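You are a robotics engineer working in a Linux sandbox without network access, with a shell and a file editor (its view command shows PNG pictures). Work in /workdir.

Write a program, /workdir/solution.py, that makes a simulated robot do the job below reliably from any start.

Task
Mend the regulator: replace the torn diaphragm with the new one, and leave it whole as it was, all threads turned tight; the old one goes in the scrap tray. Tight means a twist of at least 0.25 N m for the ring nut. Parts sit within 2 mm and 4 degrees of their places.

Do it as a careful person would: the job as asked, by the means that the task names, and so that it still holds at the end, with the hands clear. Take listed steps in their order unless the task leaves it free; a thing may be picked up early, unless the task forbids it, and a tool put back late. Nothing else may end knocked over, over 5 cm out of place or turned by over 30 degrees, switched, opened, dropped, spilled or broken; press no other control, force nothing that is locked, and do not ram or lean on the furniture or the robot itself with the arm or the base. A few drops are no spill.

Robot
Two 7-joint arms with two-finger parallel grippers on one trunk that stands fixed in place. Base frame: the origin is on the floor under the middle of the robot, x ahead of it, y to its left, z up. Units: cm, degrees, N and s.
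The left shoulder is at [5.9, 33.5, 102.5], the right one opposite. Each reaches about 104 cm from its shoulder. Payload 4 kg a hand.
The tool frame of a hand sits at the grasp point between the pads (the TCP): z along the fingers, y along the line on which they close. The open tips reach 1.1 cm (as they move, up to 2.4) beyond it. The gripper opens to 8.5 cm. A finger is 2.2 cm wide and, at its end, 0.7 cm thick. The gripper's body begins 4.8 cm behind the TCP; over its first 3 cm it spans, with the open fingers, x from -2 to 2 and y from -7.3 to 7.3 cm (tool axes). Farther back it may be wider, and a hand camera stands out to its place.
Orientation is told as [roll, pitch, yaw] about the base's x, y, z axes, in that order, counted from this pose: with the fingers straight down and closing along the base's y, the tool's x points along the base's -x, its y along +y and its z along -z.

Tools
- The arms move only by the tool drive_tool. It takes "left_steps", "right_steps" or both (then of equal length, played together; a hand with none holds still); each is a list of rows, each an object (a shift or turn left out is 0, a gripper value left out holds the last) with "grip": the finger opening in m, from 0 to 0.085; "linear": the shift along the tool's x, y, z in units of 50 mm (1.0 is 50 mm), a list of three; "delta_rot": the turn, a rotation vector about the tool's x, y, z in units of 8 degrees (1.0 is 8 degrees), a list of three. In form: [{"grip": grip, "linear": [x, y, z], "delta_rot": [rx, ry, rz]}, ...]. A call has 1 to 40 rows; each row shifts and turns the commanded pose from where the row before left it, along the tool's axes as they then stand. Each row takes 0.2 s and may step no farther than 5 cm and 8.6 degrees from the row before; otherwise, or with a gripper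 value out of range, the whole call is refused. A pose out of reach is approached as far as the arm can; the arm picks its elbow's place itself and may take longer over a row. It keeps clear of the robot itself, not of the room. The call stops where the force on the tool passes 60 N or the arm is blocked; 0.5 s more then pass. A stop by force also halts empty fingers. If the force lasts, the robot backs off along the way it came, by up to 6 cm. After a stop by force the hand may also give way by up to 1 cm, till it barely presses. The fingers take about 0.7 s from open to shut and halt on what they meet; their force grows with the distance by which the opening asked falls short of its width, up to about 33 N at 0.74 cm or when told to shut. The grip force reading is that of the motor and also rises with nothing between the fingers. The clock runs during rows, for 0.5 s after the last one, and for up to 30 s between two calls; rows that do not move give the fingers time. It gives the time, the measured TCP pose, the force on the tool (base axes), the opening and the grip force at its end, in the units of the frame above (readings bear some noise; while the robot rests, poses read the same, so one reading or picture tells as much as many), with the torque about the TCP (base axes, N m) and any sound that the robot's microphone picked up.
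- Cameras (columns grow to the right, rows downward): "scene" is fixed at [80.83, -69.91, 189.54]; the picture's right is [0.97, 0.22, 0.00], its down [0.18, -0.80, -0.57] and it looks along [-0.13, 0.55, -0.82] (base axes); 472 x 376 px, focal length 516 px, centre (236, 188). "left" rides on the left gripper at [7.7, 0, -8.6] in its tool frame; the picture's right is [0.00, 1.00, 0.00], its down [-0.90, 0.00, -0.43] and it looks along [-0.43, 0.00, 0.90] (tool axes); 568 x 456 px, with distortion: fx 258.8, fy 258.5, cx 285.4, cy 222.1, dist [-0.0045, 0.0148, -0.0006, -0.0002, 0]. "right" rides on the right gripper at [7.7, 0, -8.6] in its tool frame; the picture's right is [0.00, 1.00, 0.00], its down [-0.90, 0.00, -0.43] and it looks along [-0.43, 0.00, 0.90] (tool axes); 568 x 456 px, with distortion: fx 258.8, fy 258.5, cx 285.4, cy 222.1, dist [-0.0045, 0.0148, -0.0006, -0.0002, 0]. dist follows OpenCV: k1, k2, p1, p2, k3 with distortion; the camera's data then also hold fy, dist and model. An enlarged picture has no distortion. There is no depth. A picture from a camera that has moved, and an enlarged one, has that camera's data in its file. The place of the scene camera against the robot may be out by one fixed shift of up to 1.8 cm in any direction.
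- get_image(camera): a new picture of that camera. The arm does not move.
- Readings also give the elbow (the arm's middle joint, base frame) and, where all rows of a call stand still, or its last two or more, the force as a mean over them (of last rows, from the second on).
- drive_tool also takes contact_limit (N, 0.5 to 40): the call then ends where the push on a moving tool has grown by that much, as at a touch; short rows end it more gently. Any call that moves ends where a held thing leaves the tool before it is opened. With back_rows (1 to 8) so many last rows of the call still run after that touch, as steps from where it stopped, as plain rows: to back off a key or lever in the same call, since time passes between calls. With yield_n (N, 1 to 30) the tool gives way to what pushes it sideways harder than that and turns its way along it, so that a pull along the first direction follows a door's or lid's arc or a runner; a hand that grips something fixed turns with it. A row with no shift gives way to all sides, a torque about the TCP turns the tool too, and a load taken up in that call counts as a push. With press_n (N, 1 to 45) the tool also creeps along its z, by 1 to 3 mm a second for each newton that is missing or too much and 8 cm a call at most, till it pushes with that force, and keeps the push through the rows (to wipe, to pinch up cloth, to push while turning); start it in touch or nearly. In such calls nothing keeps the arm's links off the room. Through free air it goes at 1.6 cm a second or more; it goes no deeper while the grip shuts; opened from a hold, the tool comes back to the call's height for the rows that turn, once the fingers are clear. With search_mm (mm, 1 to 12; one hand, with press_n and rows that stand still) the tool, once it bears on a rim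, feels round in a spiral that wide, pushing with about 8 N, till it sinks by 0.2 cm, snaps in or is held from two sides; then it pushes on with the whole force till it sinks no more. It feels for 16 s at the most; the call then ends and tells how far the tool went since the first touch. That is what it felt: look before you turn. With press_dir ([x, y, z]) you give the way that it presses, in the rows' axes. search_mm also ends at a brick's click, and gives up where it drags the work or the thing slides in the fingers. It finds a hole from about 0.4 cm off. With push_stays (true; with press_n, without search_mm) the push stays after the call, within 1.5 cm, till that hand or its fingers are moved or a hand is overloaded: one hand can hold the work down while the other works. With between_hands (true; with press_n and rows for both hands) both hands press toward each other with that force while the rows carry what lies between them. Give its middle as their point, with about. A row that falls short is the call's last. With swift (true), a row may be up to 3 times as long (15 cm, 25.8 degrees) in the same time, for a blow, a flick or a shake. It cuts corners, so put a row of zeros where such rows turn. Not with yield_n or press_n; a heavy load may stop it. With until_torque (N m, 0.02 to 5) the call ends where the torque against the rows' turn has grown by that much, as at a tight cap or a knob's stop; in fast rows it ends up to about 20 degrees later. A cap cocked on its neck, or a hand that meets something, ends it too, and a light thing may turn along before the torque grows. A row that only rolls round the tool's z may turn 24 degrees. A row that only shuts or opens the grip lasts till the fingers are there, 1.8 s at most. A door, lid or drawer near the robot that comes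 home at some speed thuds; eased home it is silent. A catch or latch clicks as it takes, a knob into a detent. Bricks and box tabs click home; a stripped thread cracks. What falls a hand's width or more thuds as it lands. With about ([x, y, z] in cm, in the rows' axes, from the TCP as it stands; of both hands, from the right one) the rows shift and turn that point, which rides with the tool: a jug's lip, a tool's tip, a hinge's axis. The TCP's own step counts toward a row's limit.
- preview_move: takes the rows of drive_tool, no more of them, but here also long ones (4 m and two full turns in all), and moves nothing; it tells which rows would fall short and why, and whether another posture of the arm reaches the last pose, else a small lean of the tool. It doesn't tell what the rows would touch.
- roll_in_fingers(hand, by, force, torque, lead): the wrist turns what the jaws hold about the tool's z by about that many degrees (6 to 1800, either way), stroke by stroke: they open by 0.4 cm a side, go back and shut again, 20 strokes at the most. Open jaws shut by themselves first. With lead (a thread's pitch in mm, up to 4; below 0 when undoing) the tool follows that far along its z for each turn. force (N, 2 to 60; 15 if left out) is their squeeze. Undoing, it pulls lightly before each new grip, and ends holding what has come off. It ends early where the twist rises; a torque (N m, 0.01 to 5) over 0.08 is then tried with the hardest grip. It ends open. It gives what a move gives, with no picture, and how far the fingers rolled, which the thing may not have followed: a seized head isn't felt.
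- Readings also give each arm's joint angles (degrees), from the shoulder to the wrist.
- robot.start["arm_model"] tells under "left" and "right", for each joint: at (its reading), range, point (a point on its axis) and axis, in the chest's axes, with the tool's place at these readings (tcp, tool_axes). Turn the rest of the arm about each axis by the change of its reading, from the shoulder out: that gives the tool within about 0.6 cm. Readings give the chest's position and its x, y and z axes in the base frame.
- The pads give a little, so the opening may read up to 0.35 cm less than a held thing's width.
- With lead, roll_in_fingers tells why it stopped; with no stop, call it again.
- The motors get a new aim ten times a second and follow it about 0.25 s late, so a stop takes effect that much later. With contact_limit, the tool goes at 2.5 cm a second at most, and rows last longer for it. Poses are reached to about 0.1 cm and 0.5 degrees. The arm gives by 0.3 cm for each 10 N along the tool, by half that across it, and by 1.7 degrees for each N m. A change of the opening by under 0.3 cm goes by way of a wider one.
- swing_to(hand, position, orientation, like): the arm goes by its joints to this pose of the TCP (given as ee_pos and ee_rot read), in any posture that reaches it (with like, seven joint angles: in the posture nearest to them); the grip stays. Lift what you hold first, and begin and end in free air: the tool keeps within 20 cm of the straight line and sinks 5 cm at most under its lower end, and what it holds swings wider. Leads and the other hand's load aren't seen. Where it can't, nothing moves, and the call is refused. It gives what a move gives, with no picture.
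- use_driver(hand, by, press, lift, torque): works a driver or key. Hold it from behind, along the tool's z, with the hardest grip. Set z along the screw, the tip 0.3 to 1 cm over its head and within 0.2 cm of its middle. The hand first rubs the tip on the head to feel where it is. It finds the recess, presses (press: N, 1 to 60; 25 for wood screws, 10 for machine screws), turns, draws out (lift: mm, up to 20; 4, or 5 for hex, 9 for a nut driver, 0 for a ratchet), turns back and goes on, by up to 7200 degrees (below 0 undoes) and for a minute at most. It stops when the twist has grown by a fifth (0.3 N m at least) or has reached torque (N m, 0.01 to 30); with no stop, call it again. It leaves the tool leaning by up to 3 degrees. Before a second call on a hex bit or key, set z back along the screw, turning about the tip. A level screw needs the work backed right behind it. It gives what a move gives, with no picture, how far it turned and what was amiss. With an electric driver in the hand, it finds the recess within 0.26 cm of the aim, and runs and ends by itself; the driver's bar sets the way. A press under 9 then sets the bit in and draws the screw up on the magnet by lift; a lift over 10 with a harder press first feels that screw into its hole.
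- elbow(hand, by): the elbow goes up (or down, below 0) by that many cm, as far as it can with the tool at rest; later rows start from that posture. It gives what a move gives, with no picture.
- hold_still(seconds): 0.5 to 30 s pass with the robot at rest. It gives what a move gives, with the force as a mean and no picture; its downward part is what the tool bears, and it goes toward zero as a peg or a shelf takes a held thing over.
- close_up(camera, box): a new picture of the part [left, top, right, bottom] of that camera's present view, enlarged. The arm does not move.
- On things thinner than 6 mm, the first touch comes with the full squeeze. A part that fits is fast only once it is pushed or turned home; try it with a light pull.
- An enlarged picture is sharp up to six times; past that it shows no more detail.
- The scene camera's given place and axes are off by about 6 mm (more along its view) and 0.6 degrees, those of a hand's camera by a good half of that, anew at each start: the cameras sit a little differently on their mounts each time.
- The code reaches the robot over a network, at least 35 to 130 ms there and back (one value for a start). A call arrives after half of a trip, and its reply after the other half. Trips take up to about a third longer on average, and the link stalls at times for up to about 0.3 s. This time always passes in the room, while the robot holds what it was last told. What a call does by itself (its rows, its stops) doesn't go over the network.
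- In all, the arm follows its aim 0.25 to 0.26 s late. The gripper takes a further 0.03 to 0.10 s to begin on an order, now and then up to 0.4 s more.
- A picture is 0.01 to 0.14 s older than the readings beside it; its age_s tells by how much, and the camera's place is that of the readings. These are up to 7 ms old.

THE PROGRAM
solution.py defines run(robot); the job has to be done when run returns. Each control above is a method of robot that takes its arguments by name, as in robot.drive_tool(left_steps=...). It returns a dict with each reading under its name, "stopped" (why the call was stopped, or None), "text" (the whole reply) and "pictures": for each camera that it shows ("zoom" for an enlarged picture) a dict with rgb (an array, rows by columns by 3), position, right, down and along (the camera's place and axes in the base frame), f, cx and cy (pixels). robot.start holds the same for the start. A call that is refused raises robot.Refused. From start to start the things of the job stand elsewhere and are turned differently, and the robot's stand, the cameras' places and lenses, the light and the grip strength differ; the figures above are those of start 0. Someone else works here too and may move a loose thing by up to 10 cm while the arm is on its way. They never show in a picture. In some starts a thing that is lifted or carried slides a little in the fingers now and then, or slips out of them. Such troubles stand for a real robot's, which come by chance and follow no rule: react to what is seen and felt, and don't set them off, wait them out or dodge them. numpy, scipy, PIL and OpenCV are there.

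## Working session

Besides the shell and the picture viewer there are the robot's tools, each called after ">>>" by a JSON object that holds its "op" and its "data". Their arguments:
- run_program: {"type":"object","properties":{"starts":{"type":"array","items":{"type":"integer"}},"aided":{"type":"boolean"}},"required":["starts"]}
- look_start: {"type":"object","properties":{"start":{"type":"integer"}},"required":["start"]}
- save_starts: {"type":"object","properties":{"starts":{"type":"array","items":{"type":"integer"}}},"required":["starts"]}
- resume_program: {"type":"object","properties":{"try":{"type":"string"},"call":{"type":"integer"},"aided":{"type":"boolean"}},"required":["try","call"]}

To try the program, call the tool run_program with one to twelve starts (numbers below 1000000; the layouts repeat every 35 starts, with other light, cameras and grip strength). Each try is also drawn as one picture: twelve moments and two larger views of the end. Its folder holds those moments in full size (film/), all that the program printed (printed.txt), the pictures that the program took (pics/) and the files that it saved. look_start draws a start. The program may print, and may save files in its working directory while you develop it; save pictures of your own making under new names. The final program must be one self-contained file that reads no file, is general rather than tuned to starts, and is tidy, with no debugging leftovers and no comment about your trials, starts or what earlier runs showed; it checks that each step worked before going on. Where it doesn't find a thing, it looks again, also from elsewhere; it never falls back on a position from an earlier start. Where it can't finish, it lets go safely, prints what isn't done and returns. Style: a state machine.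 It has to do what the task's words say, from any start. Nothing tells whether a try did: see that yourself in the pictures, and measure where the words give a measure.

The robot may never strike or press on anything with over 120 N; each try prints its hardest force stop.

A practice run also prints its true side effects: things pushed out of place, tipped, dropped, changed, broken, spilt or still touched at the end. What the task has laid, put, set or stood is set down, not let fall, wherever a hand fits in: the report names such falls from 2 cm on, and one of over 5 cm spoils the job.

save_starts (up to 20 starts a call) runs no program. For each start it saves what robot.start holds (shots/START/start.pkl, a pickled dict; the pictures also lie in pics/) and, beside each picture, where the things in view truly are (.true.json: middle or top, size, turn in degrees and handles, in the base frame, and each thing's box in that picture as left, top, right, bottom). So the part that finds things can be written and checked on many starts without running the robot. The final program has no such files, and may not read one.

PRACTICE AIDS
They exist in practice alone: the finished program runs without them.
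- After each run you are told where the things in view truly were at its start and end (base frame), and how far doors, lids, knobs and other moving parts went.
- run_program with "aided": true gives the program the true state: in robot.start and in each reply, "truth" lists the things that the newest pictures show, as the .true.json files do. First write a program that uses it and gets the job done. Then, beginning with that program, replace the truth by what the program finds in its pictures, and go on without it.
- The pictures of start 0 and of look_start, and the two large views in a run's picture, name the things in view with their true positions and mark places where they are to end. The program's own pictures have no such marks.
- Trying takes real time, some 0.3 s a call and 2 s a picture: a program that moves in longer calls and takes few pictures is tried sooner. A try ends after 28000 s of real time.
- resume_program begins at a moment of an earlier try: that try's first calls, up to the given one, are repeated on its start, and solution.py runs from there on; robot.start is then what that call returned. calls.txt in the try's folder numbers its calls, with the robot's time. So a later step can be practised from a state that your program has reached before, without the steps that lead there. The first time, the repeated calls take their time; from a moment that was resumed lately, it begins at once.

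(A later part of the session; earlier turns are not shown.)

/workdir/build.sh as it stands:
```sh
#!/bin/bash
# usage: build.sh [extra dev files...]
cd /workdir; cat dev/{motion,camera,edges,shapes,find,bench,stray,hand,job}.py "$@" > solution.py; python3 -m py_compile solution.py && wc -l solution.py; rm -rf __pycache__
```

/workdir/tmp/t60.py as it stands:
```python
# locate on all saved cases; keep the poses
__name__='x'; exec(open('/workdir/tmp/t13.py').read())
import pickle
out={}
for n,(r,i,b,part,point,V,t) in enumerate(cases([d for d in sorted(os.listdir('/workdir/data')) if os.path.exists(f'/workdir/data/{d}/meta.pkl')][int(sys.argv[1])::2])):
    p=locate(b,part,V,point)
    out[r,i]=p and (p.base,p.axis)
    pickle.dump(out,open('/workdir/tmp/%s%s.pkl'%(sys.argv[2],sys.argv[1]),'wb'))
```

```bash
cd /workdir && cat dev/job.py
```

```text
# ---------------------------------------------------------------- the job

LEVEL = np.eye(3)[:2]
# the angles between the tool and a part's axis at which a grasp is sought
SLANTS = (*range(0, 50, 5), *range(50, 190, 10), *range(-70, -180, -10))
# viewpoints as the wrist's twist, the tool's lean and, for the round, the distance
ROUND = ((0, 30, 14), (-65, -10, 6), (-130, 0, 12), (0, 0, 5), (65, 0, 6), (130, 0, 12),
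         (90, 25, 6))
NEAR_SIDES, FAR_SIDES = ((-120, -5), (0, 20), (120, -5)), ((-45, 40), (0, 25), (45, 40))
STROKE = 280.0     # degrees that the wrist turns the nut with one grip
TIGHT_TWIST = 0.3  # N m; a little over what is asked
MOST_VISITS = 16   # to one state for one part


class State(Enum):
    """Each state is carried out by the method of Job that bears its name."""
    SURVEY = auto()
    SEARCH = auto()
    UNCOVER = auto()
    RECHECK = auto()
    FIND_TRAY = auto()
    UNSCREW = auto()
    LAY_ASIDE = auto()
    SCRAP = auto()
    FIT = auto()
    ALIGN = auto()
    TIGHTEN = auto()
    CHECK = auto()
    DONE = auto()


class Job:
    """The state machine. After each state the next is chosen from what is then known."""

    def __init__(self, robot):
        self.link, self.bench = Link(robot), Bench()
        self.hands = [Hand(self.link, side, self.bench) for side in ("left", "right")]
        self.hand = None
        self.tight = self.jammed = self.checked = False
        self.visits = Counter()
        self.failed = []  # the steps that have gone wrong since the last one that worked

    def run(self):
        while (step := self.next_step())[0] is not State.DONE:
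            state, part = step
            self.visits[step] += 1
            if self.visits[step] > MOST_VISITS or self.failed[-3:] == [step] * 3:
                break
            try:
                getattr(self, state.name.lower())(*([part] if part else []))
                self.failed.clear()
            except Exception as trouble:  # a fit that breaks down is a failed step as well
                print(f"{state.name}: {trouble}")
                self.failed.append(step)
        self.finish()

    def next_step(self):
        """The next state, and the part that it deals with."""
        bench, stack = self.bench, self.bench.stack
        if bench.map is None:
            return State.SURVEY, None
        if self.hand.hold:
            return State.LAY_ASIDE, self.hand.hold.part
        if bench.tray is None:
            return State.FIND_TRAY, None
        if (self.failed[-1:] == [(State.SEARCH, bench.spring)] and bench.bonnet not in stack
                and self.visits[State.UNCOVER, None] < 2):
            return State.UNCOVER, None
        for part in reversed(bench.parts):
            if part.pose is None:
                return State.SEARCH, part
        astray = [part for part in bench.whole if part not in stack and not bench.stands_free(part)]
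        if astray:
            return State.LAY_ASIDE, min(reversed(astray), key=lambda part: part.balked)
        if bench.old not in stack and not bench.over_tray(bench.old.middle):
            return State.SCRAP, None
        if bench.in_doubt and stack:
            return State.RECHECK, stack[-1]
        if self.jammed or stack != bench.whole[:len(stack)]:
            if stack[-1] is bench.nut:
                return State.UNSCREW, None
            return (State.SCRAP, None) if stack[-1] is bench.old else (State.LAY_ASIDE, stack[-1])
        if stack[-1:] == [bench.bonnet] and not bench.aligned:
            return State.ALIGN, None
        if stack != bench.whole:
            return State.FIT, bench.whole[len(stack)]
        if not self.tight:
            return State.TIGHTEN, None
        return (State.DONE if self.checked else State.CHECK), None

    def finish(self):
        """Let go safely, take the hand away and tell what is left undone."""
        bench, hand = self.bench, self.hand
        try:
            if hand and hand.hold:
                below = flat(hand.aim) + UP * bench.table
                hand.go([(below, hand.aim_axes)], 0.5, contact_limit=3.5)
                hand.withdraw()
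            if hand:
                hand.park()
        except Trouble as trouble:
            print(trouble)
        undone = [f"the {part.name} is not in its place" for part in bench.whole
                  if part not in bench.stack]
        if not (bench.old.pose and bench.over_tray(bench.old.middle)):
            undone.append("the torn diaphragm is not in the scrap tray")
        if not self.tight:
            undone.append("the ring nut is not tightened")
        if not (undone or self.checked):
            undone.append("the last look did not confirm the work")
        print("Not done: " + "; ".join(undone) if undone else "The regulator is mended.")

    # ------------------------------------------------------------ hands

    def nearest_hand(self, point):
        return min(self.hands, key=lambda hand: span(point - hand.shoulder))

    def use(self, hand, closely=True):
        """Work with this hand from now on; the other one keeps out of the way."""
        if hand is not self.hand:
            for each in self.hands:
                each.aim, each.aim_axes = each.position, each.axes
                if each is not hand:
                    each.park()
            hand.aim, hand.aim_axes = hand.position, hand.axes
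            self.hand = hand
        if closely and not hand.camera.measured:
            part = self.bench.bonnet if self.bench.bonnet.pose else self.bench.nut
            self.measure_mount(part.shape, part.pose, 0.05, self.bench.occluders(part))
        return hand

    def measure_mount(self, shape, pose, play, others=()):
        """Look at a round thing from all sides; that gives its pose and the camera's mount."""
        hand, close, wide = self.hand, [], []
        for twist, lean, distance in ROUND:
            hand.look_at(pose.at(shape.height), twist, lean, distance)
            close.append(hand.camera.close(pose.at(0.7 * shape.height), 3.5 + play))
            if distance > 10:
                wide.append(hand.camera.wide())
            if len(close) == 2 and play > 0.3:
                pose, play = fit_shape(close, shape, pose, play * np.eye(3))[0], 0.3
        pose, agreement = fit_shape(close, shape, pose, play * np.eye(3), others=others,
                                    mount=hand.camera.mount)
        if agreement < 0.55:
            hand.camera.mount[:] = 0.0
            raise Trouble("the close views do not agree")
        hand.camera.measured = True
        for view in wide:
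            view.remount(hand.camera.mount)
        return pose, wide

    def plan(self, part, goals, tilts):
        """A hand and a grasp with which the part can be taken and let go at one of the goals."""
        grasps = cache(lambda hand, slant, care: hand.grasps(part, slant, care))
        choices = sorted(product(self.hands, SLANTS),
                         key=lambda choice: abs(choice[1]) + 12 * (choice[0] is not self.hand))
        for care, tilt, (hand, slant) in product((1.0, 0.3, 0.0), tilts, choices):
            if LEANS[0] <= slant - tilt <= LEANS[1]:
                for grasp in grasps(hand, slant, care):
                    if hand.set_down_pose(grasp.hold, goals, tilt, care):
                        return hand, grasp
        part.balked += 1
        self.bench.lose(part, part.pose.base)
        raise Trouble(f"there is no way to move the {part.name}")

    def placing(self, goals, tilts):
        """The goal and the tool's axes for the held part, turning it no more than need be."""
        for care, tilt in product((1.0, 0.3, -0.5), tilts):
            found = self.hand.set_down_pose(self.hand.hold, goals, tilt, care)
            if found:
                return found
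        raise Trouble(f"there is no way to set the {self.hand.hold.part.name} down")

    def fetch(self, part, goals, tilts):
        """Take a part, after a look from close by that shows it to be still there."""
        hand, grasp = self.plan(part, goals, tilts)
        self.use(hand)
        standing = part not in self.bench.stack and part.pose.tilt < 4.0
        behind = grasp.point - 5.5 * grasp.axes[:, 2], grasp.axes
        if standing and part is self.bench.spring:
            hand.look_down_on(part.middle, split_axes(grasp.axes)[1], 14.0)
        else:
            hand.stand_off(*behind)
        if standing:
            self.sight(part)
            if part is self.bench.spring:
                hand.stand_off(*behind)
        hand.take(grasp)

    # ------------------------------------------------------------ looking

    def sight(self, part, shifts=0.6 * LEVEL, turns=()):
        """Measure a part where it is thought to be; if it is not there, it counts as lost."""
        view = self.hand.camera.close(part.middle, part.shape.radius + 2.0)
        pose, agreement = fit_shape([view], part.shape, part.pose, shifts, turns,
                                    self.bench.occluders(part))
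        if agreement < 0.5:
            self.bench.lose(part, part.pose.base)
            raise Trouble(f"the {part.name} is not where it was")
        part.pose = pose

    def read_slot(self):
        """Which way the slot in the bonnet's screw runs."""
        head = self.bench.bonnet.pose.at(BONNET.height)
        self.hand.look_at(head, np.clip(self.hand.present_twist(), -90.0, 90.0), 0.0, 5.0)
        return slot_bearing(self.hand.camera.close(head, 3.0), head)

    def scene(self):
        return View(self.link.call("get_image", camera="scene")["pictures"]["scene"])

    def look_over(self, point, height):
        """Two wide views of a place, from left and right, with the TCP at this height."""
        hand, views = self.use(self.nearest_hand(point), closely=False), []
        azimuth = hand.azimuth(point)
        for side in (-1, 1):
            over = flat(point) + 9.0 * side * towards(azimuth + 90.0) + UP * height
            for lean, back in ((32.0, 7.0), (20.0, 3.0), (10.0, 0.0)):
                pose = over - back * towards(azimuth), tool_axes(azimuth - 12.0 * side, lean)
                if hand.wrist_bend(*pose) > 33.0:
                    break
            hand.look_from(*pose)
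            views.append(hand.camera.wide())
        return views

    def look_outs(self):
        """Points that cover the space in front of both arms."""
        return [flat(hand.shoulder) + 55.0 * towards(turn) + UP * np.mean(TABLE_HEIGHTS)
                for turn in (0.0, -35.0, 35.0) for hand in self.hands]

    # ------------------------------------------------------------ states

    def survey(self):
        """Find the regulator, the leaflet, the tray and the new diaphragm; map the table."""
        bench = self.bench
        guess, score = find_regulator([self.scene()])
        for hint in ([guess] if score > 0.5 else []) + self.look_outs():
            bench.foot = hint
            height = max(self.hands[0].free_height - 4.0, hint[2] + BOARD_HEIGHT + 5.0)
            views = self.look_over(hint, height)
            foot, score = find_regulator(views)
            if score > 0.55 and span(foot - hint) > 12.0:
                views = self.look_over(foot, height)
                foot, score = find_regulator(views)
            if score > 0.55:
                break
        else:
            raise Trouble("the regulator is nowhere to be seen")
        bench.foot, bench.board = foot, find_board(views, foot)
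        self.use(self.nearest_hand(foot), closely=False)
        nut, wide = self.measure_mount(WHOLE_TOP, Pose(foot + UP * NUT_TIGHT), 1.2)
        for view in views:
            view.remount(self.hand.camera.mount)
        views += wide
        bench.foot = foot = nut.base - UP * NUT_TIGHT
        bench.board = find_board(views, foot) or bench.board
        bench.yaw, bench.map = plate_bearing(views, foot), TableMap(views, foot)
        for part in (bench.old, bench.spring, bench.bonnet, bench.nut):
            bench.put_in(part)
        bench.nut.pose, bench.new.last_seen = nut, foot
        self.note_tray(views)
        bench.new.last_seen = next(iter(bench.stray_points(bench.new, views)), foot)

    def note_tray(self, views):
        """Take the tray's place from the view that shows it best; tells whether one does."""
        held = self.hand.hold and Body(self.hand.hold.part.shape, self.hand.held_pose())
        found = []
        for view in views:
            unknown = self.bench.explained(view) | view.cover(held.hulls(0.4) if held else [])
            fit, tray = find_tray(view, self.bench.table, unknown)
            if fit > 0.8:
                corners = view.project(tray.hulls()[0])
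                in_view = np.mean(view.inside(corners) & ~view.lookup(unknown, corners))
                found.append((fit + in_view, tray))
        self.bench.tray = max(found, key=lambda item: item[0], default=(0.0, None))[1]
        return bool(found)

    def find_tray(self):
        """Look for the tray where the scene camera shows it, then all round the regulator."""
        bench, scene = self.bench, self.scene()
        fit, tray = find_tray(scene, bench.table, scene.hidden)
        for point in ([tray.middle] if fit > 0.6 else []) + bench.surroundings():
            if self.note_tray(self.look_over(point, bench.table + 20.0)):
                return
        raise Trouble("the scrap tray is nowhere to be seen")

    def search(self, part):
        """Find a part that has slipped or was moved: near its last place first, then all round."""
        bench = self.bench
        mouth = flat(bench.foot) + UP * bench.top()
        if span(part.last_seen - mouth) < 5.0 and self.inspect(part, mouth):
            return
        tried = []
        for place in [part.last_seen] + bench.surroundings():
            for point in bench.stray_points(part, self.look_over(place, bench.table + 16.0))[:4]:
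                if all(span(point - other) > 3.0 for other in tried):
                    tried.append(point)
                    if self.inspect(part, point):
                        return
        raise Trouble(f"the {part.name} is nowhere to be seen")

    def uncover(self):
        """The spring may have come along inside the bonnet: lift that off and put it elsewhere."""
        spring, bonnet = self.bench.spring, self.bench.bonnet
        self.fetch(bonnet, self.spots(bonnet), bonnet.release_tilts)
        spring.pose = Pose(self.hand.held_pose().base)
        try:
            self.lay_aside(bonnet)
        finally:
            self.bench.lose(spring, spring.pose.base)

    def recheck(self, part):
        """See whether the regulator's topmost part still sits right after a mishap near it."""
        self.bench.lose(part, self.bench.foot)
        self.search(part)

    def look_round(self, point):
        """Close views of a place from three sides."""
        near = span(point - self.hand.shoulder) < 72.0
        hand, views = self.use(self.hand if near else self.nearest_hand(point)), []
        for twist, lean in NEAR_SIDES if span(point - hand.shoulder) < 68.0 else FAR_SIDES:
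            hand.look_at(point, twist, lean, 9.0)
            views.append(hand.camera.close(point, 6.5))
        return views

    def inspect(self, part, point):
        """Tells whether the part is at or near the point, and notes how it lies."""
        bench, half = self.bench, part.shape.height / 2
        pose = locate(bench, part, self.look_round(point), point)
        if pose and span(pose.at(half) - point) > 3.5:
            pose = locate(bench, part, self.look_round(pose.at(half)), pose.at(half))
        if pose is None:
            return False
        part.pose = pose
        if bench.sits_right(part):
            bench.put_in(part)
            if part is bench.nut:
                part.pose.base[2] = min(pose.base[2], part.pose.base[2])
            return True
        bench.settle(part)
        outward = part.pose.axis @ flat(pose.base - self.hand.shoulder) > 0
        if part is bench.spring and part.pose.tilt > 70.0 and not outward:
            part.pose = upended(part.pose, part.shape.height)  # either end may be its top
        return True

    def grip_to_turn(self, part, height, twist):
        """Grip a part whose underside is this high in the regulator, with the wrist so twisted."""
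        hand, grip = self.hand, part.grips[0]
        point = self.bench.foot + UP * (height + grip.height - grip.depth + tip_reach(grip.width))
        axes = tool_axes(hand.azimuth(point) + twist)
        if span(hand.aim - point) < 0.5 and hand.aim[2] < point[2] + 1.5:
            hand.set_grip(grip.width + FINGER_PLAY)
            hand.in_free_air = True
            hand.roll(twist - hand.present_twist(), spin=22.0)
        else:
            hand.travel(point + UP * 6.0, axes, grip=grip.width + FINGER_PLAY)
        if hand.move(point, axes, pace=0.8, contact_limit=8.0):
            hand.in_free_air = False
            hand.set_grip(0.0)
        if not hand.grips(grip.width):
            self.bench.lose(part, point)
            hand.withdraw()
            raise Trouble(f"the fingers did not find the {part.name}")
        part.pose = Pose(self.bench.foot + UP * height)
        return Hold(part, grip.width, part.pose.seen_from(hand.aim, hand.aim_axes))

    def unscrew(self):
        """Turn the nut off stroke by stroke, with a light pull that shows when it is free."""
        bench, nut = self.bench, self.bench.nut
        hand = self.use(self.nearest_hand(bench.foot))
        if bench.slot is None:
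            bench.slot = self.read_slot()
        bench.in_doubt, self.tight, self.jammed = self.jammed, False, False
        height = nut.pose.base[2] - bench.table
        for _ in range(7):
            hold = self.grip_to_turn(nut, height, -STROKE / 2)
            hand.shift(UP * 0.1)
            hand.roll(STROKE, 0.3)
            hand.shift(UP * 0.25)
            pull = -hand.force()[2]
            if pull < 3.0 and hand.grips(hold.width) and height + 0.4 > nut.fitted_height:
                hand.hold, hand.in_free_air = hold, True
                bench.lift_out(nut)
                return
            hand.move(flat(hand.aim) + UP * hand.position[2])
            height = min(height + THREAD_PITCH * STROKE / 360.0, nut.fitted_height - 0.1)
        hand.withdraw()
        raise Trouble("the ring nut does not come off")

    def spots(self, part):
        """Free places for a part, within reach of the hand that is nearest to the regulator."""
        hand = self.nearest_hand(self.bench.foot)
        return self.bench.free_spots(
            part, lambda points: hand.spare_reach(points + UP * 14.0, tool_axes(0.0)) > 0)

    def lay_aside(self, part):
        """Stand a part on a free spot of the table; one that has tumbled is turned up."""
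        spots = self.spots(part)
        if not self.hand.hold:
            self.fetch(part, spots, part.release_tilts)
        self.hand.set_down(*self.placing(spots, part.release_tilts))
        if self.bench.in_doubt:
            part.pose = None
        if part.pose:
            self.confirm(part)

    def confirm(self, part, shifts=0.6 * LEVEL, turns=()):
        """Look whether a part that was just let go is where it should be."""
        hand = self.hand
        if part is self.bench.spring:
            hand.look_down_on(part.middle, split_axes(hand.aim_axes)[1], 14.0)
        else:
            hand.look_from(hand.aim - 2.5 * hand.aim_axes[:, 2], hand.aim_axes)
        self.sight(part, shifts, turns)

    def scrap(self):
        """Set the torn diaphragm down in the tray, wherever the tray is on arrival."""
        bench, part = self.bench, self.bench.old

        def floor():
            return [flat(bench.tray.middle) + UP * (bench.table + TRAY_FLOOR)]
        self.fetch(part, floor(), part.release_tilts)
        hand = self.hand
        for _ in range(3):
            goal, axes = self.placing(floor(), part.release_tilts)
            hand.travel(hand.hold.tool_point(goal + UP * 5.0, axes), axes)
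            if not self.note_tray([hand.camera.wide()]):
                hand.travel(hand.drawn_in(hand.aim - 12.0 * axes[:, 2], axes), axes)
                if not self.note_tray([hand.camera.wide()]):
                    raise Trouble("the scrap tray is not where it was")
            if span(floor()[0] - goal) < 1.5:
                break
        hand.set_down(*self.placing(floor(), part.release_tilts))
        if part.pose:
            self.confirm(part)

    def fit(self, part):
        """Put the next part into the regulator."""
        goals = [self.bench.fitted_pose(part).base]
        self.fetch(part, goals, [0])
        self.hand.note_hold()
        self.hand.insert(self.placing(goals, [0])[1])
        self.confirm_fit(part)

    def confirm_fit(self, part):
        """See that a part in the regulator sits right."""
        bench = self.bench
        if part is bench.spring:
            self.confirm(part, 0.1 * LEVEL)
        else:
            self.confirm(part, np.diag([0.03, 0.03, 0.3]), 2.0 * LEVEL)
        if not bench.sits_right(part):
            bench.lose(part, bench.fitted_pose(part).base)
            raise Trouble(f"the {part.name} does not sit right")
        part.pose = bench.fitted_pose(part)

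    def align(self):
        """Turn the bonnet in its place till the slot in its screw runs as it did."""
        bench, bonnet = self.bench, self.bench.bonnet
        hand = self.use(self.nearest_hand(bench.foot))
        for _ in range(4):
            turn = wrap(2.0 * (bench.slot - self.read_slot())) / 2.0
            if abs(turn) < 2.0:
                break
            self.grip_to_turn(bonnet, bonnet.fitted_height, -turn / 2)
            hand.roll(turn, spin=5.0, until_torque=0.15)
            hand.withdraw()
        self.confirm_fit(bonnet)
        bench.aligned = True

    def tighten(self):
        """Screw the nut down till the twist rises, and again at once with a fresh grip."""
        bench, nut = self.bench, self.bench.nut
        hand = self.use(self.nearest_hand(bench.foot))
        height = nut.pose.base[2] - bench.table
        for stroke in range(8):
            self.grip_to_turn(nut, height, STROKE / 2)
            if stroke == 0:
                hand.shift(-UP * 0.1)
            hand.roll(-STROKE, -THREAD_PITCH * STROKE / 360.0, until_torque=TIGHT_TWIST)
            turn = STROKE / 2 - hand.present_twist()
            height = max(height - THREAD_PITCH * turn / 360.0, NUT_TIGHT)
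            if "torque grew" in (self.link.now["stopped"] or ""):
                hand.roll(-15.0, spin=3.0)
                self.tight = turn < 45.0
                if self.tight:
                    break
        nut.pose = Pose(bench.foot + UP * height)
        hand.withdraw()
        self.confirm(nut, np.diag([0.03, 0.03, 0.3]))
        if not self.tight or nut.pose.base[2] > bench.table + NUT_TIGHT + 0.3:
            self.tight, self.jammed = False, True
            raise Trouble("the ring nut did not screw home")

    def check(self):
        """A last look at the tray and at the torn diaphragm in it."""
        self.hand.look_at(self.bench.old.middle, 0.0, 30.0, 14.0)
        if not self.note_tray([self.hand.camera.wide()]):
            raise Trouble("the scrap tray is not where it was")
        self.sight(self.bench.old)
        self.checked = True


def run(robot):
    Job(robot).run()
```

```bash
cd /workdir && export OMP_NUM_THREADS=1 && head -30 tmp/t13.py; ./build.sh && cp solution.py tmp/final_c.py && awk 'length>100' solution.py | head; python3 -m pyflakes solution.py 2>&1 | head; cd tmp; (nohup python3 t60.py 0 posesC > o1 2>&1 &) ; (nohup python3 t60.py 1 posesC > o2 2>&1 &); sleep 5; cat o1 o2
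```

```text
exec(open('/workdir/dev/off.py').read()); ims=[]; import os
NM={'new diaphragm':'diaphragm'}
BOARDS={}
for _k in '01': BOARDS.update(pickle.load(open(f'/workdir/tmp/boards{_k}.pkl','rb')))
def board_of(r,b):
    if b.board and b.board.half[2]==0: return b.board
    return BOARDS.get(r) and Box(*BOARDS[r])
def cases(runs=None):
    for r in runs or sorted(os.listdir('/workdir/data')):
        if int(r[:3])<25: continue
        M=load(r)
        for i,m in enumerate(M):
            if 'locate' in m:
                name,point=m['locate']; b=bench_of(m); b.board=board_of(r,b); part=[p for p in b.parts if p.name==name][0]
                T={}
                for k in M[i-2:i+1]: T.update(k['T'])
                yield r,i+1,b,part,point,[view(k,m['mount']) for k in M[i-2:i+1]],T.get(NM.get(name,name))
if __name__=='__main__':
  show=os.environ.get('SHOW','').split()
  for r,i,b,part,point,V,t in cases(sys.argv[1:]):
    if os.environ.get('PART') and os.environ['PART'] not in part.name: continue
    t0=time.time(); p=locate(b,part,V,point)
    c=p and np.mean([np.vstack(Body(part.shape,p).hulls()).min(0),np.vstack(Body(part.shape,p).hulls()).max(0)],0)
    print(r,i,part.name,None if p is None else '%s tilt %.0f'%(c,p.tilt),'| true',t and (t['centre'],t['tilt']),'%.1fs'%(time.time()-t0),[tuple(map(float,d)) for d in globals().get('DBG',[])]); globals().get('DBG',[]).clear()
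    if f'{r[:3]}_{r.split("start")[1]}:{i}' in show or show==['all']: ims+=[cv2.resize(draw(v,[(part.shape,p)] if p else [],text=f'{r} {i}'),None,fx=.72,fy=.72,interpolation=cv2.INTER_AREA) for v in V]
  if ims: sheet(ims,3)
2276 solution.py
python3.13: No module named pyflakes
```

```bash
cd /workdir && cat dev/hand.py
```

```text
# ---------------------------------------------------------------- a hand at work

LEANS = (-30.0, 72.0)   # how far the tool may lean with a part in it
FINGER_PLAY = 1.6       # how much wider than a part the fingers open round it
OPEN = 8.5
GIVE = 0.03             # cm that the arm gives for each newton along the tool
SLIDE = 1.0             # how far a part may sink in the fingers unnoticed
HOVER = SLIDE + 0.9     # how high a part is brought over the place where it is to go
# where room is short, a grip is taken this much higher up and this much less deep
EASINGS = ((0, 0), (0.3, 0), (0, 0.3), (0.3, 0.3), (0.6, 0), (0, 0.6))


def hand_spheres(gap):
    """The fingers, the gripper's body, its camera and the wrist as (x, y, z, radius)."""
    tip, half = tip_reach(gap), gap / 2
    side = [(x, half + y, tip - z, 0.0) for x in (-1.1, 0.0, 1.1)
            for y, z in ((0.05, 0.0), (0.7, 0.0), (0.05, 1.2), (1.5, 1.2), (0.05, 2.4), (1.9, 2.4))]
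    side += [(0.0, half + 1.3, tip - 4.4, 1.5), (0.0, 5.3, -6.4, 2.2), (0.0, 1.8, -7.0, 2.2),
             (8.2, 3.5, -9.8, 2.4)]
    middle = [(8.2, 0.0, -9.8, 2.4), (0.0, 0.0, -9.8, 4.0)]
    middle += [(0.0, 0.0, -z, 5.0) for z in (14.0, 19.0, 25.0, 31.0)]
    return np.vstack([side, np.multiply(side, [1, -1, 1, 1]), middle])


class Grasp(NamedTuple):
    """Where the tool goes to take a part: its offset from the part's base, and its axes."""
    part: Part
    width: float
    offset: np.ndarray
    axes: np.ndarray

    @property
    def point(self):
        return self.part.pose.base + self.offset

    @property
    def hold(self):
        return Hold(self.part, self.width, self.part.pose.seen_from(self.point, self.axes))


@dataclass
class Hold:
    """A part between the fingers: its pose in the tool's frame, and how far pictures err on it."""
    part: Part
    width: float
    pose: Pose
    bias: np.ndarray = field(default_factory=lambda: np.zeros(3))

    def lean_for(self, tilt):
        """The lean of the tool that gives the part this tilt; held by its ends, it stays level."""
        x, y, z = self.pose.axis
        if abs(y) > 0.7:
            return 0.0 if abs(abs(tilt) - 90.0) <= 10.0 else np.inf
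        return wrap(np.degrees(np.arctan2(x, -z)) - tilt)

    @property
    def skin(self):
        """Points all over the part, in the tool's frame."""
        along = self.pose.at(np.linspace(0.0, self.part.shape.height, 3)[:, None])
        return np.vstack([*Body(self.part.shape, self.pose).hulls(), along])

    def tool_point(self, goal, axes):
        """Where the tool is when the part's lowest point is at the goal's height, right over it."""
        middle = axes @ self.pose.at(self.part.shape.height / 2)
        return goal - flat(middle) - UP * (self.skin @ axes[2]).min()


class Hand(Arm):
    """An arm with its gripper and camera, moving among the things on the bench."""

    def __init__(self, link, side, bench):
        super().__init__(link, side)
        self.bench, self.camera = bench, Camera(link, self)
        self.hold = None

    # ------------------------------------------------------------ planning

    def room(self, poses, gap, hold=None, care=1.0, bulk_only=False):
        """For each pose of the tool, how far the hand keeps off everything."""
        spheres = hand_spheres(gap)
        if bulk_only:
            spheres = spheres[spheres[:, 3] > 0]
        points = np.array([point + spheres[:, :3] @ axes.T for point, axes in poses])
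        return (self.bench.room(points, hold and hold.part, care) - spheres[:, 3]).min(1)

    def workable(self, poses, hold, care):
        """At which poses the hand can open and shut round the part, back off and lift it."""
        points, axes = (np.array(column) for column in zip(*poses))
        good = np.all([self.spare_reach(points + UP * lift, axes) > care for lift in (0.0, 7.0)], 0)
        for back, play in ((0.0, 0.0), *product((0.0, 3.0, 2.0, 1.0), [FINGER_PLAY])):
            if good.any():
                stage = zip(points - back * axes[..., 2], axes)
                good &= self.room(stage, hold.width + play, hold, care) > 0
        return [pose for pose in compress(poses, good) if self.joints_allow(*pose)]

    def grasps(self, part, slant, care):
        """The ways to take a part with the tool at this slant to its axis, the deepest first."""
        found = []
        grips = [grip for grip in part.grips if abs(slant) == 90 or not grip.by_ends]
        for grip, (rise, back) in product(grips, EASINGS):
            poses = []
            for turn in range(0, 360, 15):
                axes = part.pose.frame @ tool_axes(turn, slant)
                along = part.pose.axis
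                if grip.by_ends:
                    axes, along = axes @ turned(UP * 90.0), axes[:, 1] * np.sign(slant)
                depth = grip.depth - back - tip_reach(grip.width)
                poses.append((part.pose.at(grip.height) + rise * along + depth * axes[:, 2], axes))
            hold = Hold(part, grip.width, part.pose.seen_from(*poses[0]))
            spheres = hand_spheres(grip.width)
            if np.min(Body(part.shape, hold.pose).distance(spheres[:, :3]) - spheres[:, 3]) < 0.07:
                continue
            poses = self.workable(poses, hold, care)
            if poses:
                room = np.minimum(self.room(poses, OPEN, hold, bulk_only=True), 2.5)
                cost = [abs(self.twist(point, axes)) / 60 + angle(axes[:, 2], -UP) / 10
                        for point, axes in poses]
                point, axes = poses[np.argmin(cost - room)]
                found.append(Grasp(part, grip.width, point - part.pose.base, axes))
        return found

    def set_down_pose(self, hold, goals, tilt, care):
        """The first goal at which the part can be let go with this tilt, and the tool's axes."""
        heading, lean = split_axes(self.aim_axes)[1], hold.lean_for(tilt)
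        if not LEANS[0] <= lean <= LEANS[1]:
            return None
        for goal in goals:
            twist = self.present_twist() - wrap(self.azimuth(goal) - self.azimuth(self.aim))
            turns = [turn for turn in range(-330, 331, 15) if abs(twist + turn) < 180]
            choices = [tool_axes(heading + turn, lean) for turn in sorted(turns, key=abs)]
            poses = [(hold.tool_point(goal, axes), axes) for axes in choices]
            for _, axes in self.workable(poses, hold, care):
                if abs(tilt) <= hold.part.topples or self.can_raise(goal, axes, hold):
                    return goal, axes
        return None

    def can_raise(self, goal, axes, hold):
        """Whether a part that is laid down there leaves room to be taken again and stood up."""
        pose = goal + UP * 3.0, tool_axes(bearing(axes @ hold.pose.axis), -25.0)
        return (abs(self.twist(*pose)) < 120 and self.joints_allow(*pose)
                and self.spare_reach(pose[0] + UP * 7.0, pose[1]) > 2.0
                and self.room([pose], OPEN, hold, bulk_only=True)[0] > 1.0)

    # ------------------------------------------------------------ moving

    def go(self, poses, pace=3.0, grip=None, **options):
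        """Follow the poses; a load that stirs in the fingers is checked, and carried on."""
        for _ in range(5):
            arrived = self.follow(poses, pace, grip, **options)
            stirred = "left the tool" in (self.link.now["stopped"] or "")
            self.check_hold()
            if arrived or not stirred:
                return arrived
            apart = [np.linalg.norm(point - self.aim) + angle(axes[:, 0], self.aim_axes[:, 0]) / 8
                     for point, axes in poses]
            poses = poses[min(np.argmin(apart) + 1, len(poses) - 1):]
        return False

    def clearance(self, poses, grip):
        """For each pose, the room that the hand has, and the part in it even if it slides."""
        rooms = [self.room(poses, gap, self.hold) for gap in {self.gap, grip or self.gap}]
        if self.hold:
            skin = self.hold.skin
            points = np.array([point + skin @ axes.T for point, axes in poses])
            rooms += [self.bench.room(points - UP * sunk, self.hold.part).min(1)
                      for sunk in (0.0, SLIDE)]
        return np.min(rooms, 0)

    def arc(self, point, axes, grip, pace, slope):
        """The way to a pose, raised wherever it must be to clear everything; loads stay low."""
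        way = self.sweep(point, axes)
        heights = np.linspace(self.aim[2], point[2], len(way))
        along = np.linspace(0.0, span(point - self.aim), len(way))
        if self.hold:
            heights[1:-1] = heights.min() + np.minimum(along, along[::-1])[1:-1].clip(0, 8) / 2

        def poses(indices):
            return [(self.drawn_in(flat(way[i][0]) + UP * heights[i], way[i][1]), way[i][1])
                    for i in indices]
        tight = np.arange(len(way))
        while len(tight := tight[self.clearance(poses(tight), grip) < 0.7]):
            heights[tight] += 0.4
            if heights.max() > self.bench.table + 70.0:
                raise Trouble("there is no clear way")
        apart = np.maximum(np.abs(along[:, None] - along) - 0.6 * pace, 0.0)
        heights = (heights - slope * apart).max(1)
        return poses(range(len(way)))

    def cross(self, point, axes, grip):
        """Go straight up, over to the pose and down to it; tells whether the joints allowed it."""
        pace, slope = (1.5, 2.0) if self.hold else (3.0, 0.5)
        arc = self.arc(point, axes, grip, pace, slope)
        for leg, speed, opening in ((arc[:1], 0.7 * pace, None), (arc[1:], pace, grip),
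                                    ([(point, axes)], 0.7 * pace, None)):
            needed = leg[-1] is arc[-1] or np.linalg.norm(leg[-1][0] - self.aim) > 0.05
            if needed and not self.go(leg, speed, opening):
                if self.link.now["stopped"]:
                    raise Trouble(f"the arm was stopped: {self.link.now['stopped']}")
                return False
        return True

    def travel(self, point, axes, grip=None):
        """Go to a pose by a clear way; from a plain posture, if it can't be done from this one."""
        plain = not self.hold and angle(axes[:, 2], -UP) < 45.0
        if not self.cross(point, axes, grip) or (plain and self.wound_up):
            self.unwind()
            if not self.cross(point, axes, grip):
                self.barred.append((point, axes))
                raise OutOfReach("the arm did not get there")

    def stand_off(self, point, axes):
        """Bring the open hand as near to a pose as is clear and within reach."""
        for lift in np.arange(0.0, 30.0):
            pose = self.drawn_in(point + UP * lift, axes), axes
            if self.room([pose], OPEN)[0] > 1.0:
                break
        self.travel(*pose, grip=OPEN)

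    def look_from(self, point, axes):
        """For a look it will do to get near the pose."""
        with suppress(OutOfReach):
            self.stand_off(point, axes)

    def look_at(self, point, twist, lean, distance):
        """Have the point in view, this far beyond the open fingers."""
        axes = tool_axes(self.azimuth(point) + twist, lean)
        self.look_from(point - distance * axes[:, 2], axes)

    def look_down_on(self, point, heading, height):
        """Have the camera straight over the point."""
        poses = [(point + UP * height - axes @ self.camera.offset, axes)
                 for axes in (tool_axes(heading + turn, 15.0) for turn in range(0, 360, 30))]
        poses = [pose for pose in poses if abs(self.twist(*pose)) < MOST_TWIST]
        cost = [abs(wrap(split_axes(pose[1])[1] - heading)) / 180 - min(self.spare_reach(*pose), 0)
                for pose in poses]
        self.look_from(*poses[np.argmin(cost - np.minimum(self.room(poses, OPEN), 1.0))])

    def withdraw(self):
        """Open the fingers a little, if they are round something, and back away."""
        width = self.hold.width if self.hold else self.gap
        self.hold, self.in_free_air = None, True
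        if width < OPEN - FINGER_PLAY:
            self.set_grip(width + FINGER_PLAY)
        self.move(self.drawn_in(self.aim - 4.5 * self.aim_axes[:, 2], self.aim_axes), pace=1.5)

    # ------------------------------------------------------------ holding

    def grips(self, width):
        return abs(self.gap - width) < 0.35 and self.reading("gripper_force") > 8.0

    def check_hold(self):
        if self.hold and not self.grips(self.hold.width):
            self.force()
            if not self.grips(self.hold.width):
                part = self.hold.part
                self.bench.lose(part, self.held_pose().base)
                self.withdraw()
                raise Trouble(f"the {part.name} is not in the fingers")

    def held_pose(self):
        return self.hold.pose.carried_to(self.position, self.axes)

    def take(self, grasp):
        """Close in on a part from the pose behind it, and grip it."""
        behind = grasp.point - 3.0 * grasp.axes[:, 2]
        if not (self.move(behind, grasp.axes, pace=2.0, grip=grasp.width + FINGER_PLAY)
                and self.move(grasp.point, pace=0.8, contact_limit=8.0)):
            self.bench.lose(grasp.part, grasp.part.pose.base)
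            self.withdraw()
            raise Trouble(f"the fingers met something on the way to the {grasp.part.name}")
        self.set_grip(0.0)
        pose = grasp.part.pose.seen_from(self.position, self.axes)
        pose.base[1] -= pose.at(grasp.part.shape.height / 2)[1]  # the fingers have centred it
        self.hold = Hold(grasp.part, grasp.width, pose)
        self.check_hold()
        self.bench.lift_out(grasp.part)

    def sight_hold(self):
        """By how much the held part shows off the place where it is thought to be (tool's axes)."""
        part, guess = self.hold.part, self.held_pose()
        if part is self.bench.spring:  # its coils look alike at any height
            return self.hold.bias
        view = self.camera.close(guess.at(part.shape.height / 2), 3.5)
        shifts = [0.08 * unit(flat(self.axes[:, 0])), 0.03 * self.axes[:, 1], 0.5 * UP]
        pose, agreement = fit_shape([view], part.shape, guess, shifts,
                                    others=self.bench.occluders(part))
        return (pose.base - guess.base) @ self.axes if agreement > 0.45 else self.hold.bias

    def note_hold(self):
        """Look at a part that was just gripped, to have something to compare with."""
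        self.hold.bias = self.sight_hold().clip(-0.3, 0.3)

    def follow_slide(self):
        self.hold.pose.base = self.hold.pose.base + self.sight_hold() - self.hold.bias

    def height_over(self, level):
        """How far the held part's lowest point is over this level."""
        return self.position[2] + (self.hold.skin @ self.axes[2]).min() - level

    def lower(self, level, overshoot=0.5):
        """Lower the part till it touches something."""
        self.in_free_air = False
        way = [(self.aim - UP * (self.height_over(level) + overshoot), self.aim_axes)]
        if self.go(way, 0.3, contact_limit=3.5):
            raise Trouble(f"the {self.hold.part.name} found nothing to rest on")

    def set_down(self, goal, axes):
        """Carry the part over a goal on the table or in the tray and let it go there."""
        part = self.hold.part
        self.travel(self.hold.tool_point(goal + UP * HOVER, axes), axes)
        self.lower(goal[2], 1.2)
        if not self.is_down(goal[2], 1.5):
            self.bench.map.block(goal, part.shape.radius + 2.0)
            raise Trouble(f"something is in the way of the {part.name}")
        pose = self.held_pose()
        part.last_seen = flat(pose.base) + UP * goal[2]
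        if pose.tilt < 20.0:
            part.pose = Pose(part.last_seen)
        self.withdraw()

    def press(self, rows, **options):
        """Push the part straight down for a while, the way that the options say."""
        self.link.call("drive_tool", **{f"{self.side}_steps": [{}] * rows}, press_n=6.0,
                       press_dir=(-UP @ self.aim_axes).round(4).tolist(), **options)
        self.aim = self.position - UP * GIVE * self.reading("ft_force")[2]
        self.aim_axes = self.axes
        self.check_hold()

    def is_down(self, level, slack):
        """Whether the part is down at this level; it may seem too high only for having slid."""
        if self.height_over(level) > slack:
            self.follow_slide()
        return self.height_over(level) < slack

    def insert(self, axes):
        """Carry the part over the regulator, feel it into its place and let it go."""
        part = self.hold.part
        goal = self.bench.fitted_pose(part).base
        ready = flat(goal) + UP * (self.bench.top() + HOVER)
        self.travel(self.hold.tool_point(ready, axes), axes)
        self.follow_slide()
        self.go([(flat(self.hold.tool_point(ready, axes)) + UP * self.aim[2], axes)], 0.5)
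        self.lower(goal[2])
        if not self.is_down(goal[2], part.slack / 2):
            for rows, options in ((18, {"yield_n": 1.0}), (3, {"search_mm": 3.5}),
                                  (3, {"search_mm": 5.0})):
                self.press(rows, **options)
                if self.is_down(goal[2], part.slack):
                    break
            else:
                self.bench.in_doubt = True
                raise Trouble(f"the {part.name} does not go in")
        self.bench.put_in(part)
        self.withdraw()

    def roll(self, degrees, rise=0.0, spin=8.0, **options):
        """Turn the upright tool about its own axis, anticlockwise from above."""
        shares = np.linspace(0.0, 1.0, int(abs(degrees) // 20) + 2)[1:]
        poses = [(self.aim + UP * rise * share, turned(UP * degrees * share) @ self.aim_axes)
                 for share in shares]
        return self.follow(poses, spin=spin, **options)
```

```bash
cd /workdir && cat dev/bench.py; cat dev/slip.py
```

```text
# ---------------------------------------------------------------- what is known of the bench

SEAT_HEIGHT = 5.5       # of the diaphragm's seat over the table
NUT_TIGHT = 5.4         # of the nut's underside when it is screwed home
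THREAD_LENGTH, THREAD_PITCH = 0.6, 0.2


class Grip(NamedTuple):
    """A way to hold a part: the tips go `depth` past the point of its axis at `height`."""
    width: float
    height: float
    depth: float
    by_ends: bool = False


@dataclass(eq=False)
class Part:
    """A loose part. Its pose is None while nobody knows where it is."""
    name: str
    shape: Shape
    colour: str
    fitted_height: float  # of its underside over the table, when put into the regulator
    slack: float          # felt this much too high, it still counts as in
    grips: tuple
    topples: float        # let go with up to this tilt, it falls on its feet
    lying_tilts: tuple    # the other tilts with which it stays at rest
    pose: Pose = None
    last_seen: np.ndarray = None
    balked: int = 0       # how often there was no way to move it

    @property
    def release_tilts(self):
        """The tilts with which it may be let go, best first; laid down, it takes a second round."""
        tilts = np.linspace(0.0, self.topples, 2 + int(self.topples // 12))[1:]
        return [0.0] + [sign * tilt for tilt in (*tilts, *self.lying_tilts) for sign in (1, -1)]

    @property
    def body(self):
        return Body(self.shape, self.pose)

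    @property
    def middle(self):
        return self.pose.at(self.shape.height / 2)


class Bench:
    """The regulator, its parts and what stands round them."""

    def __init__(self):
        self.nut = Part("ring nut", NUT, "brass", NUT_TIGHT + THREAD_LENGTH, 0.28,
                        (Grip(5.68, 0.8, 0.55), Grip(1.6, 0.8, -0.5, True)), 50.0, (90.0, 180.0))
        self.bonnet = Part("bonnet", BONNET, "brass", SEAT_HEIGHT + 0.4, 0.3,
                           (Grip(2.97, 2.7, 0.7), Grip(2.97, 3.4, 0.9), Grip(4.2, 0.1, 0.9),
                            Grip(4.65, 2.3, 0.9, True)), 15.0, (100.0,))
        self.spring = Part("spring", SPRING, "coiled", SEAT_HEIGHT + 0.6, 1.1,
                           (Grip(1.95, 1.9, 0.6), Grip(1.95, 2.9, 0.6), Grip(1.95, -0.1, 0.6),
                            Grip(3.4, 1.7, 0.6, True)), 5.0, (90.0,))
        grips = Grip(1.19, 1.6, 0.53), Grip(4.15, 0.2, 0.9)
        self.new = Part("new diaphragm", DISC, "orange", SEAT_HEIGHT, 0.4, grips, 50.0, (130.0,))
        self.old = Part("torn diaphragm", TORN, "dull", SEAT_HEIGHT, 0.4, grips, 140.0, (130.0,))
        self.whole = [self.new, self.spring, self.bonnet, self.nut]
        self.parts = [*self.whole, self.old]
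        self.stack = []  # the parts in the regulator, from the bottom up
        self.in_doubt = False  # whether something may have upset them
        self.aligned = False  # whether the bonnet is turned as it was found
        self.foot = self.yaw = self.slot = self.tray = self.board = self.map = None

    @property
    def table(self):
        return self.foot[2]

    @property
    def stand(self):
        return self.board and board_bulk(self.board)

    def fitted_pose(self, part):
        return Pose(self.foot + UP * part.fitted_height)

    def put_in(self, part):
        part.pose = self.fitted_pose(part)
        self.stack.append(part)
        self.in_doubt = False
        self.aligned &= part is self.nut

    def lift_out(self, part):
        if part in self.stack:
            self.stack.remove(part)
        part.pose = None

    def lose(self, part, point):
        self.lift_out(part)
        part.last_seen = point
        self.in_doubt |= span(point - self.foot) < 9.0

    def top(self):
        """The height of the regulator with the parts that are in it."""
        return max([self.table + SEAT_HEIGHT + NECK.height]
                   + [part.pose.base[2] + part.shape.height for part in self.stack])

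    def stands_free(self, part):
        """Whether the part is upright on the table, with nothing right beside it."""
        if part.pose.tilt > 4.0 or abs(part.pose.base[2] - self.table) > 0.3:
            return False
        return self.keeps_off(part, part.body, 0.3)

    def keeps_off(self, part, body, distance):
        """Whether the part, filling this body, is so far from all other things."""
        skin = np.vstack(body.hulls())
        skin[:, 2] = skin[:, 2].clip(self.table + 0.3)
        return all(solid.distance(skin).min() > distance for solid, _ in self.obstacles(part))

    def settle(self, part):
        """On the open table a part rests at one of a few tilts; correct a pose near to that."""
        for tilt in (0.0, *part.lying_tilts):
            if np.radians(abs(part.pose.tilt - tilt)) * part.shape.radius < 0.26:
                axis = turned(tilt * unit(np.cross(UP, part.pose.axis))) @ UP
                body = Body(part.shape, Pose(part.middle - axis * part.shape.height / 2, axis))
                sink = body.lowest - self.table
                body.pose.base[2] -= sink
                if abs(sink) < 0.6 and self.keeps_off(part, body, 0.0):
                    part.pose = body.pose

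    def sits_right(self, part):
        """Whether the part is in its place in the regulator; the nut may be screwed down."""
        off = part.pose.base - self.fitted_pose(part).base
        lowest = -0.35 - (THREAD_LENGTH if part is self.nut else 0.0)
        return span(off) < 0.35 and lowest < off[2] < 0.35 and part.pose.tilt < 4.0

    def over_tray(self, point):
        return bool(self.tray) and self.tray.distance(flat(point) + UP * self.tray.middle[2]) < -0.5

    def level_under(self, point):
        return self.table + TRAY_FLOOR * self.over_tray(point)

    def housing(self):
        """The regulator's body with its ports."""
        return [Body(NECK, Pose(self.foot + UP * SEAT_HEIGHT)),
                standing_box(self.foot, self.yaw, 2.6, 2.2, 4.4),
                Body(PORTS, Pose(self.foot + UP * 2.8, towards(self.yaw)))]

    def plate(self, height=0.6):
        return standing_box(self.foot, self.yaw, 6.5, 3.8, height)

    def bolts(self):
        places = placed(mirrored([(5.38, 2.68, 0.0)]), self.foot, np.array(self.yaw))
        return [Body(BOLT, Pose(place)) for place in places]

    def tray_walls(self):
        middle, axes, half = self.tray
        return [Box(middle + axes @ (side * way * (half - 0.15)), axes, np.where(way, 0.15, half))
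                for way, side in product(np.eye(3)[:2], (-1, 1))]

    def bodies(self, without=None):
        return [part.body for part in self.parts if part.pose and part is not without]

    def obstacles(self, without=None):
        """The solids on the table, each with the berth that it is given."""
        solids = [(self.stand, 2.5)] if self.board else []
        if self.yaw is None:
            return solids
        solids += [*zip(self.housing(), (0.1, 0.5, 0.5)), (self.plate(1.0), 0.2)]
        solids += [(part.body, 0.05 if part in self.stack else 0.9)
                   for part in self.parts if part.pose and part is not without]
        if self.in_doubt and any(part.pose is None and part is not without for part in self.parts):
            height = self.top() - self.table
            solids.append((standing_box(self.foot, self.yaw, 3.5, 3.5, height), 2.5))
        if self.tray:
            middle, axes, half = self.tray
            floor = standing_box(middle - UP * half[2], bearing(axes[:, 0]), *half[:2], TRAY_FLOOR)
            solids += [(floor, 0.1)] + [(wall, 0.9) for wall in self.tray_walls()]
        return solids

    def room(self, points, without=None, care=1.0):
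        """How far each point keeps outside the berths of the table and of all that is on it."""
        return np.min([points[..., 2] - self.table - 0.12 * care]
                      + [solid.distance(points) - care * berth
                         for solid, berth in self.obstacles(without)], 0)

    def occluders(self, without=None):
        """The round things that may hide a part's edges."""
        return [solid for solid in self.housing() if isinstance(solid, Body)] + self.bodies(without)

    def explained(self, view, without=None, point=None):
        """The pixels that show the hand, the housing, the leaflet or a part whose place is known.

        In the search for a part the tray's walls count too. Given a point, the grey housing is
        left out where it lies behind a coloured part there.
        """
        solids = self.housing() + self.bolts() + self.bodies(without)
        if without and self.tray:
            solids += self.tray_walls()
        if (point is not None and without.colour in view.colours
                and point[2] > self.table + SEAT_HEIGHT):
            solids = solids[2:]
        mask = view.hidden | view.cover([hull for solid in solids for hull in solid.hulls(0.15)])
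        for sheet in board_sheets(self.board) if self.board else ():
            mask |= view.cover_box(sheet)
        return mask

    def exposure(self):
        """For each degree round the regulator: how readily a part would roll off the table."""
        ways = np.array([towards(turn) for turn in range(360)])
        rays = self.foot + np.arange(8.0, 46.0)[:, None] * ways[:, None]
        covered = self.map.at(self.map.bare_radius, rays) == 0
        walled = np.zeros(rays.shape[:2], bool)
        for wall in filter(None, (self.stand, self.tray)):
            walled |= (wall.distance(rays + UP) < 1.5) & covered
        off = ~self.map.holds(rays) & ~np.logical_or.accumulate(walled, 1)
        return gaussian_filter1d(0.3 * ~walled.any(1) + off.mean(1), 25.0, mode="wrap")

    def free_spots(self, part, reachable):
        """Roomy places on the bare table near the regulator, on its sheltered side if may be."""
        points = self.map.points[::2, ::2].reshape(-1, 3)
        room = np.min([self.map.at(self.map.bare_radius, points)]
                      + [solid.distance(points + UP * 0.3) for solid, _ in self.obstacles(part)], 0)
        room -= part.shape.radius
        way = points - self.foot
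        turn = np.degrees(np.arctan2(way[:, 1], way[:, 0])).astype(int)
        cost = (np.linalg.norm(way, axis=1) + 2.0 * np.maximum(4.0 - room, 0.0)
                + np.maximum(10.0 - self.map.at(self.map.to_edge, points), 0.0)
                + 30.0 * self.exposure()[turn])
        cost[(room < 1.8) | ~reachable(points)] = np.inf
        spots = []
        while len(spots) < 20 and np.isfinite(cost.min()):
            spots.append(points[cost.argmin()])
            cost[np.linalg.norm(points - spots[-1], axis=1) < 2.0 + 0.3 * len(spots)] = np.inf
        return spots

    def surroundings(self):
        """Points on the table round the regulator, the nearest first."""
        points = [self.foot + radius * towards(self.yaw + turn)
                  for radius, step in ((18.0, 90), (36.0, 45)) for turn in range(0, 360, step)]
        return [self.foot] + [point for point in points if self.map.holds(point)
                              and not (self.board and self.stand.distance(point) < 2.0)]

    def stray_points(self, part, views):
        """Where the part's colour shows and is not accounted for, the likeliest place first."""
        seen, longest = [], part.shape.height + 2.0 * part.shape.radius + 1.5
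        for view in views:
            scale = view.f / (view.position[2] - self.table)
            mask = part_mask(view, part.colour, scale, self.explained(view, part))
            for points in blobs(view, mask, self.table + 0.5, 2.0, 45.0):
                middle, length, width, _ = outline_box(points)
                if self.map.holds(middle):
                    likeness = min(width / part.shape.radius, longest / length, 1.0)
                    seen.append((middle, likeness ** 2))

        def worth(point):
            votes = sum(vote for other, vote in seen if span(point - other) < 2.5)
            return votes - span(point - part.last_seen) / 100.0
        found = []
        for point in sorted((point for point, _ in seen), key=worth, reverse=True):
            if all(span(point - other) > 2.5 for other in found):
                found.append(point)
        return found


# ---- development only: lets parts go at random points of a carry, to practise the recovery
import random
RNG=[None]; LEFT=[4]; DROPPED=Counter()
_drive5=Arm.drive
def drive5(self,st,grip=None,**k):
    if RNG[0] is None: RNG[0]=random.Random(str(self.link.robot.start['left_ee_pos'])+str(self.link.robot.start['left_ft_force']))
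    r=RNG[0]
    if ('truth' in self.link.robot.start and self.hold and not k and grip is None and len(st)>=3 and LEFT[0] and DROPPED[TAG[0]]<1
            and r.random()<min(0.045*len(st),0.45)):
        LEFT[0]-=1; DROPPED[TAG[0]]+=1; n=r.randint(1,len(st))
        _drive5(self,st[:n]); p=self.held_pose()
        builtins.print('  (let go: %s, %.1f from the axis, %.1f up)'%(TAG[0],span(p.base-self.bench.foot),p.base[2]-self.bench.table))
        print('  SABOTAGE',TAG[0])
        self.set_grip(self.hold.width+0.7); self.force(4); self.set_grip(0.0)
        return _drive5(self,st[n:]) if self.grips(self.hold.width) and st[n:] else not st[n:]
    return _drive5(self,st,grip,**k)
Arm.drive=drive5
_next5=Job.next_step
def next_step5(self):
    s=_next5(self)
    if s[0] is State.SEARCH and self.failed[-1:]==[s]:
        t=_true(s[1]); print('  true',t)
    return s
Job.next_step=next_step5
```

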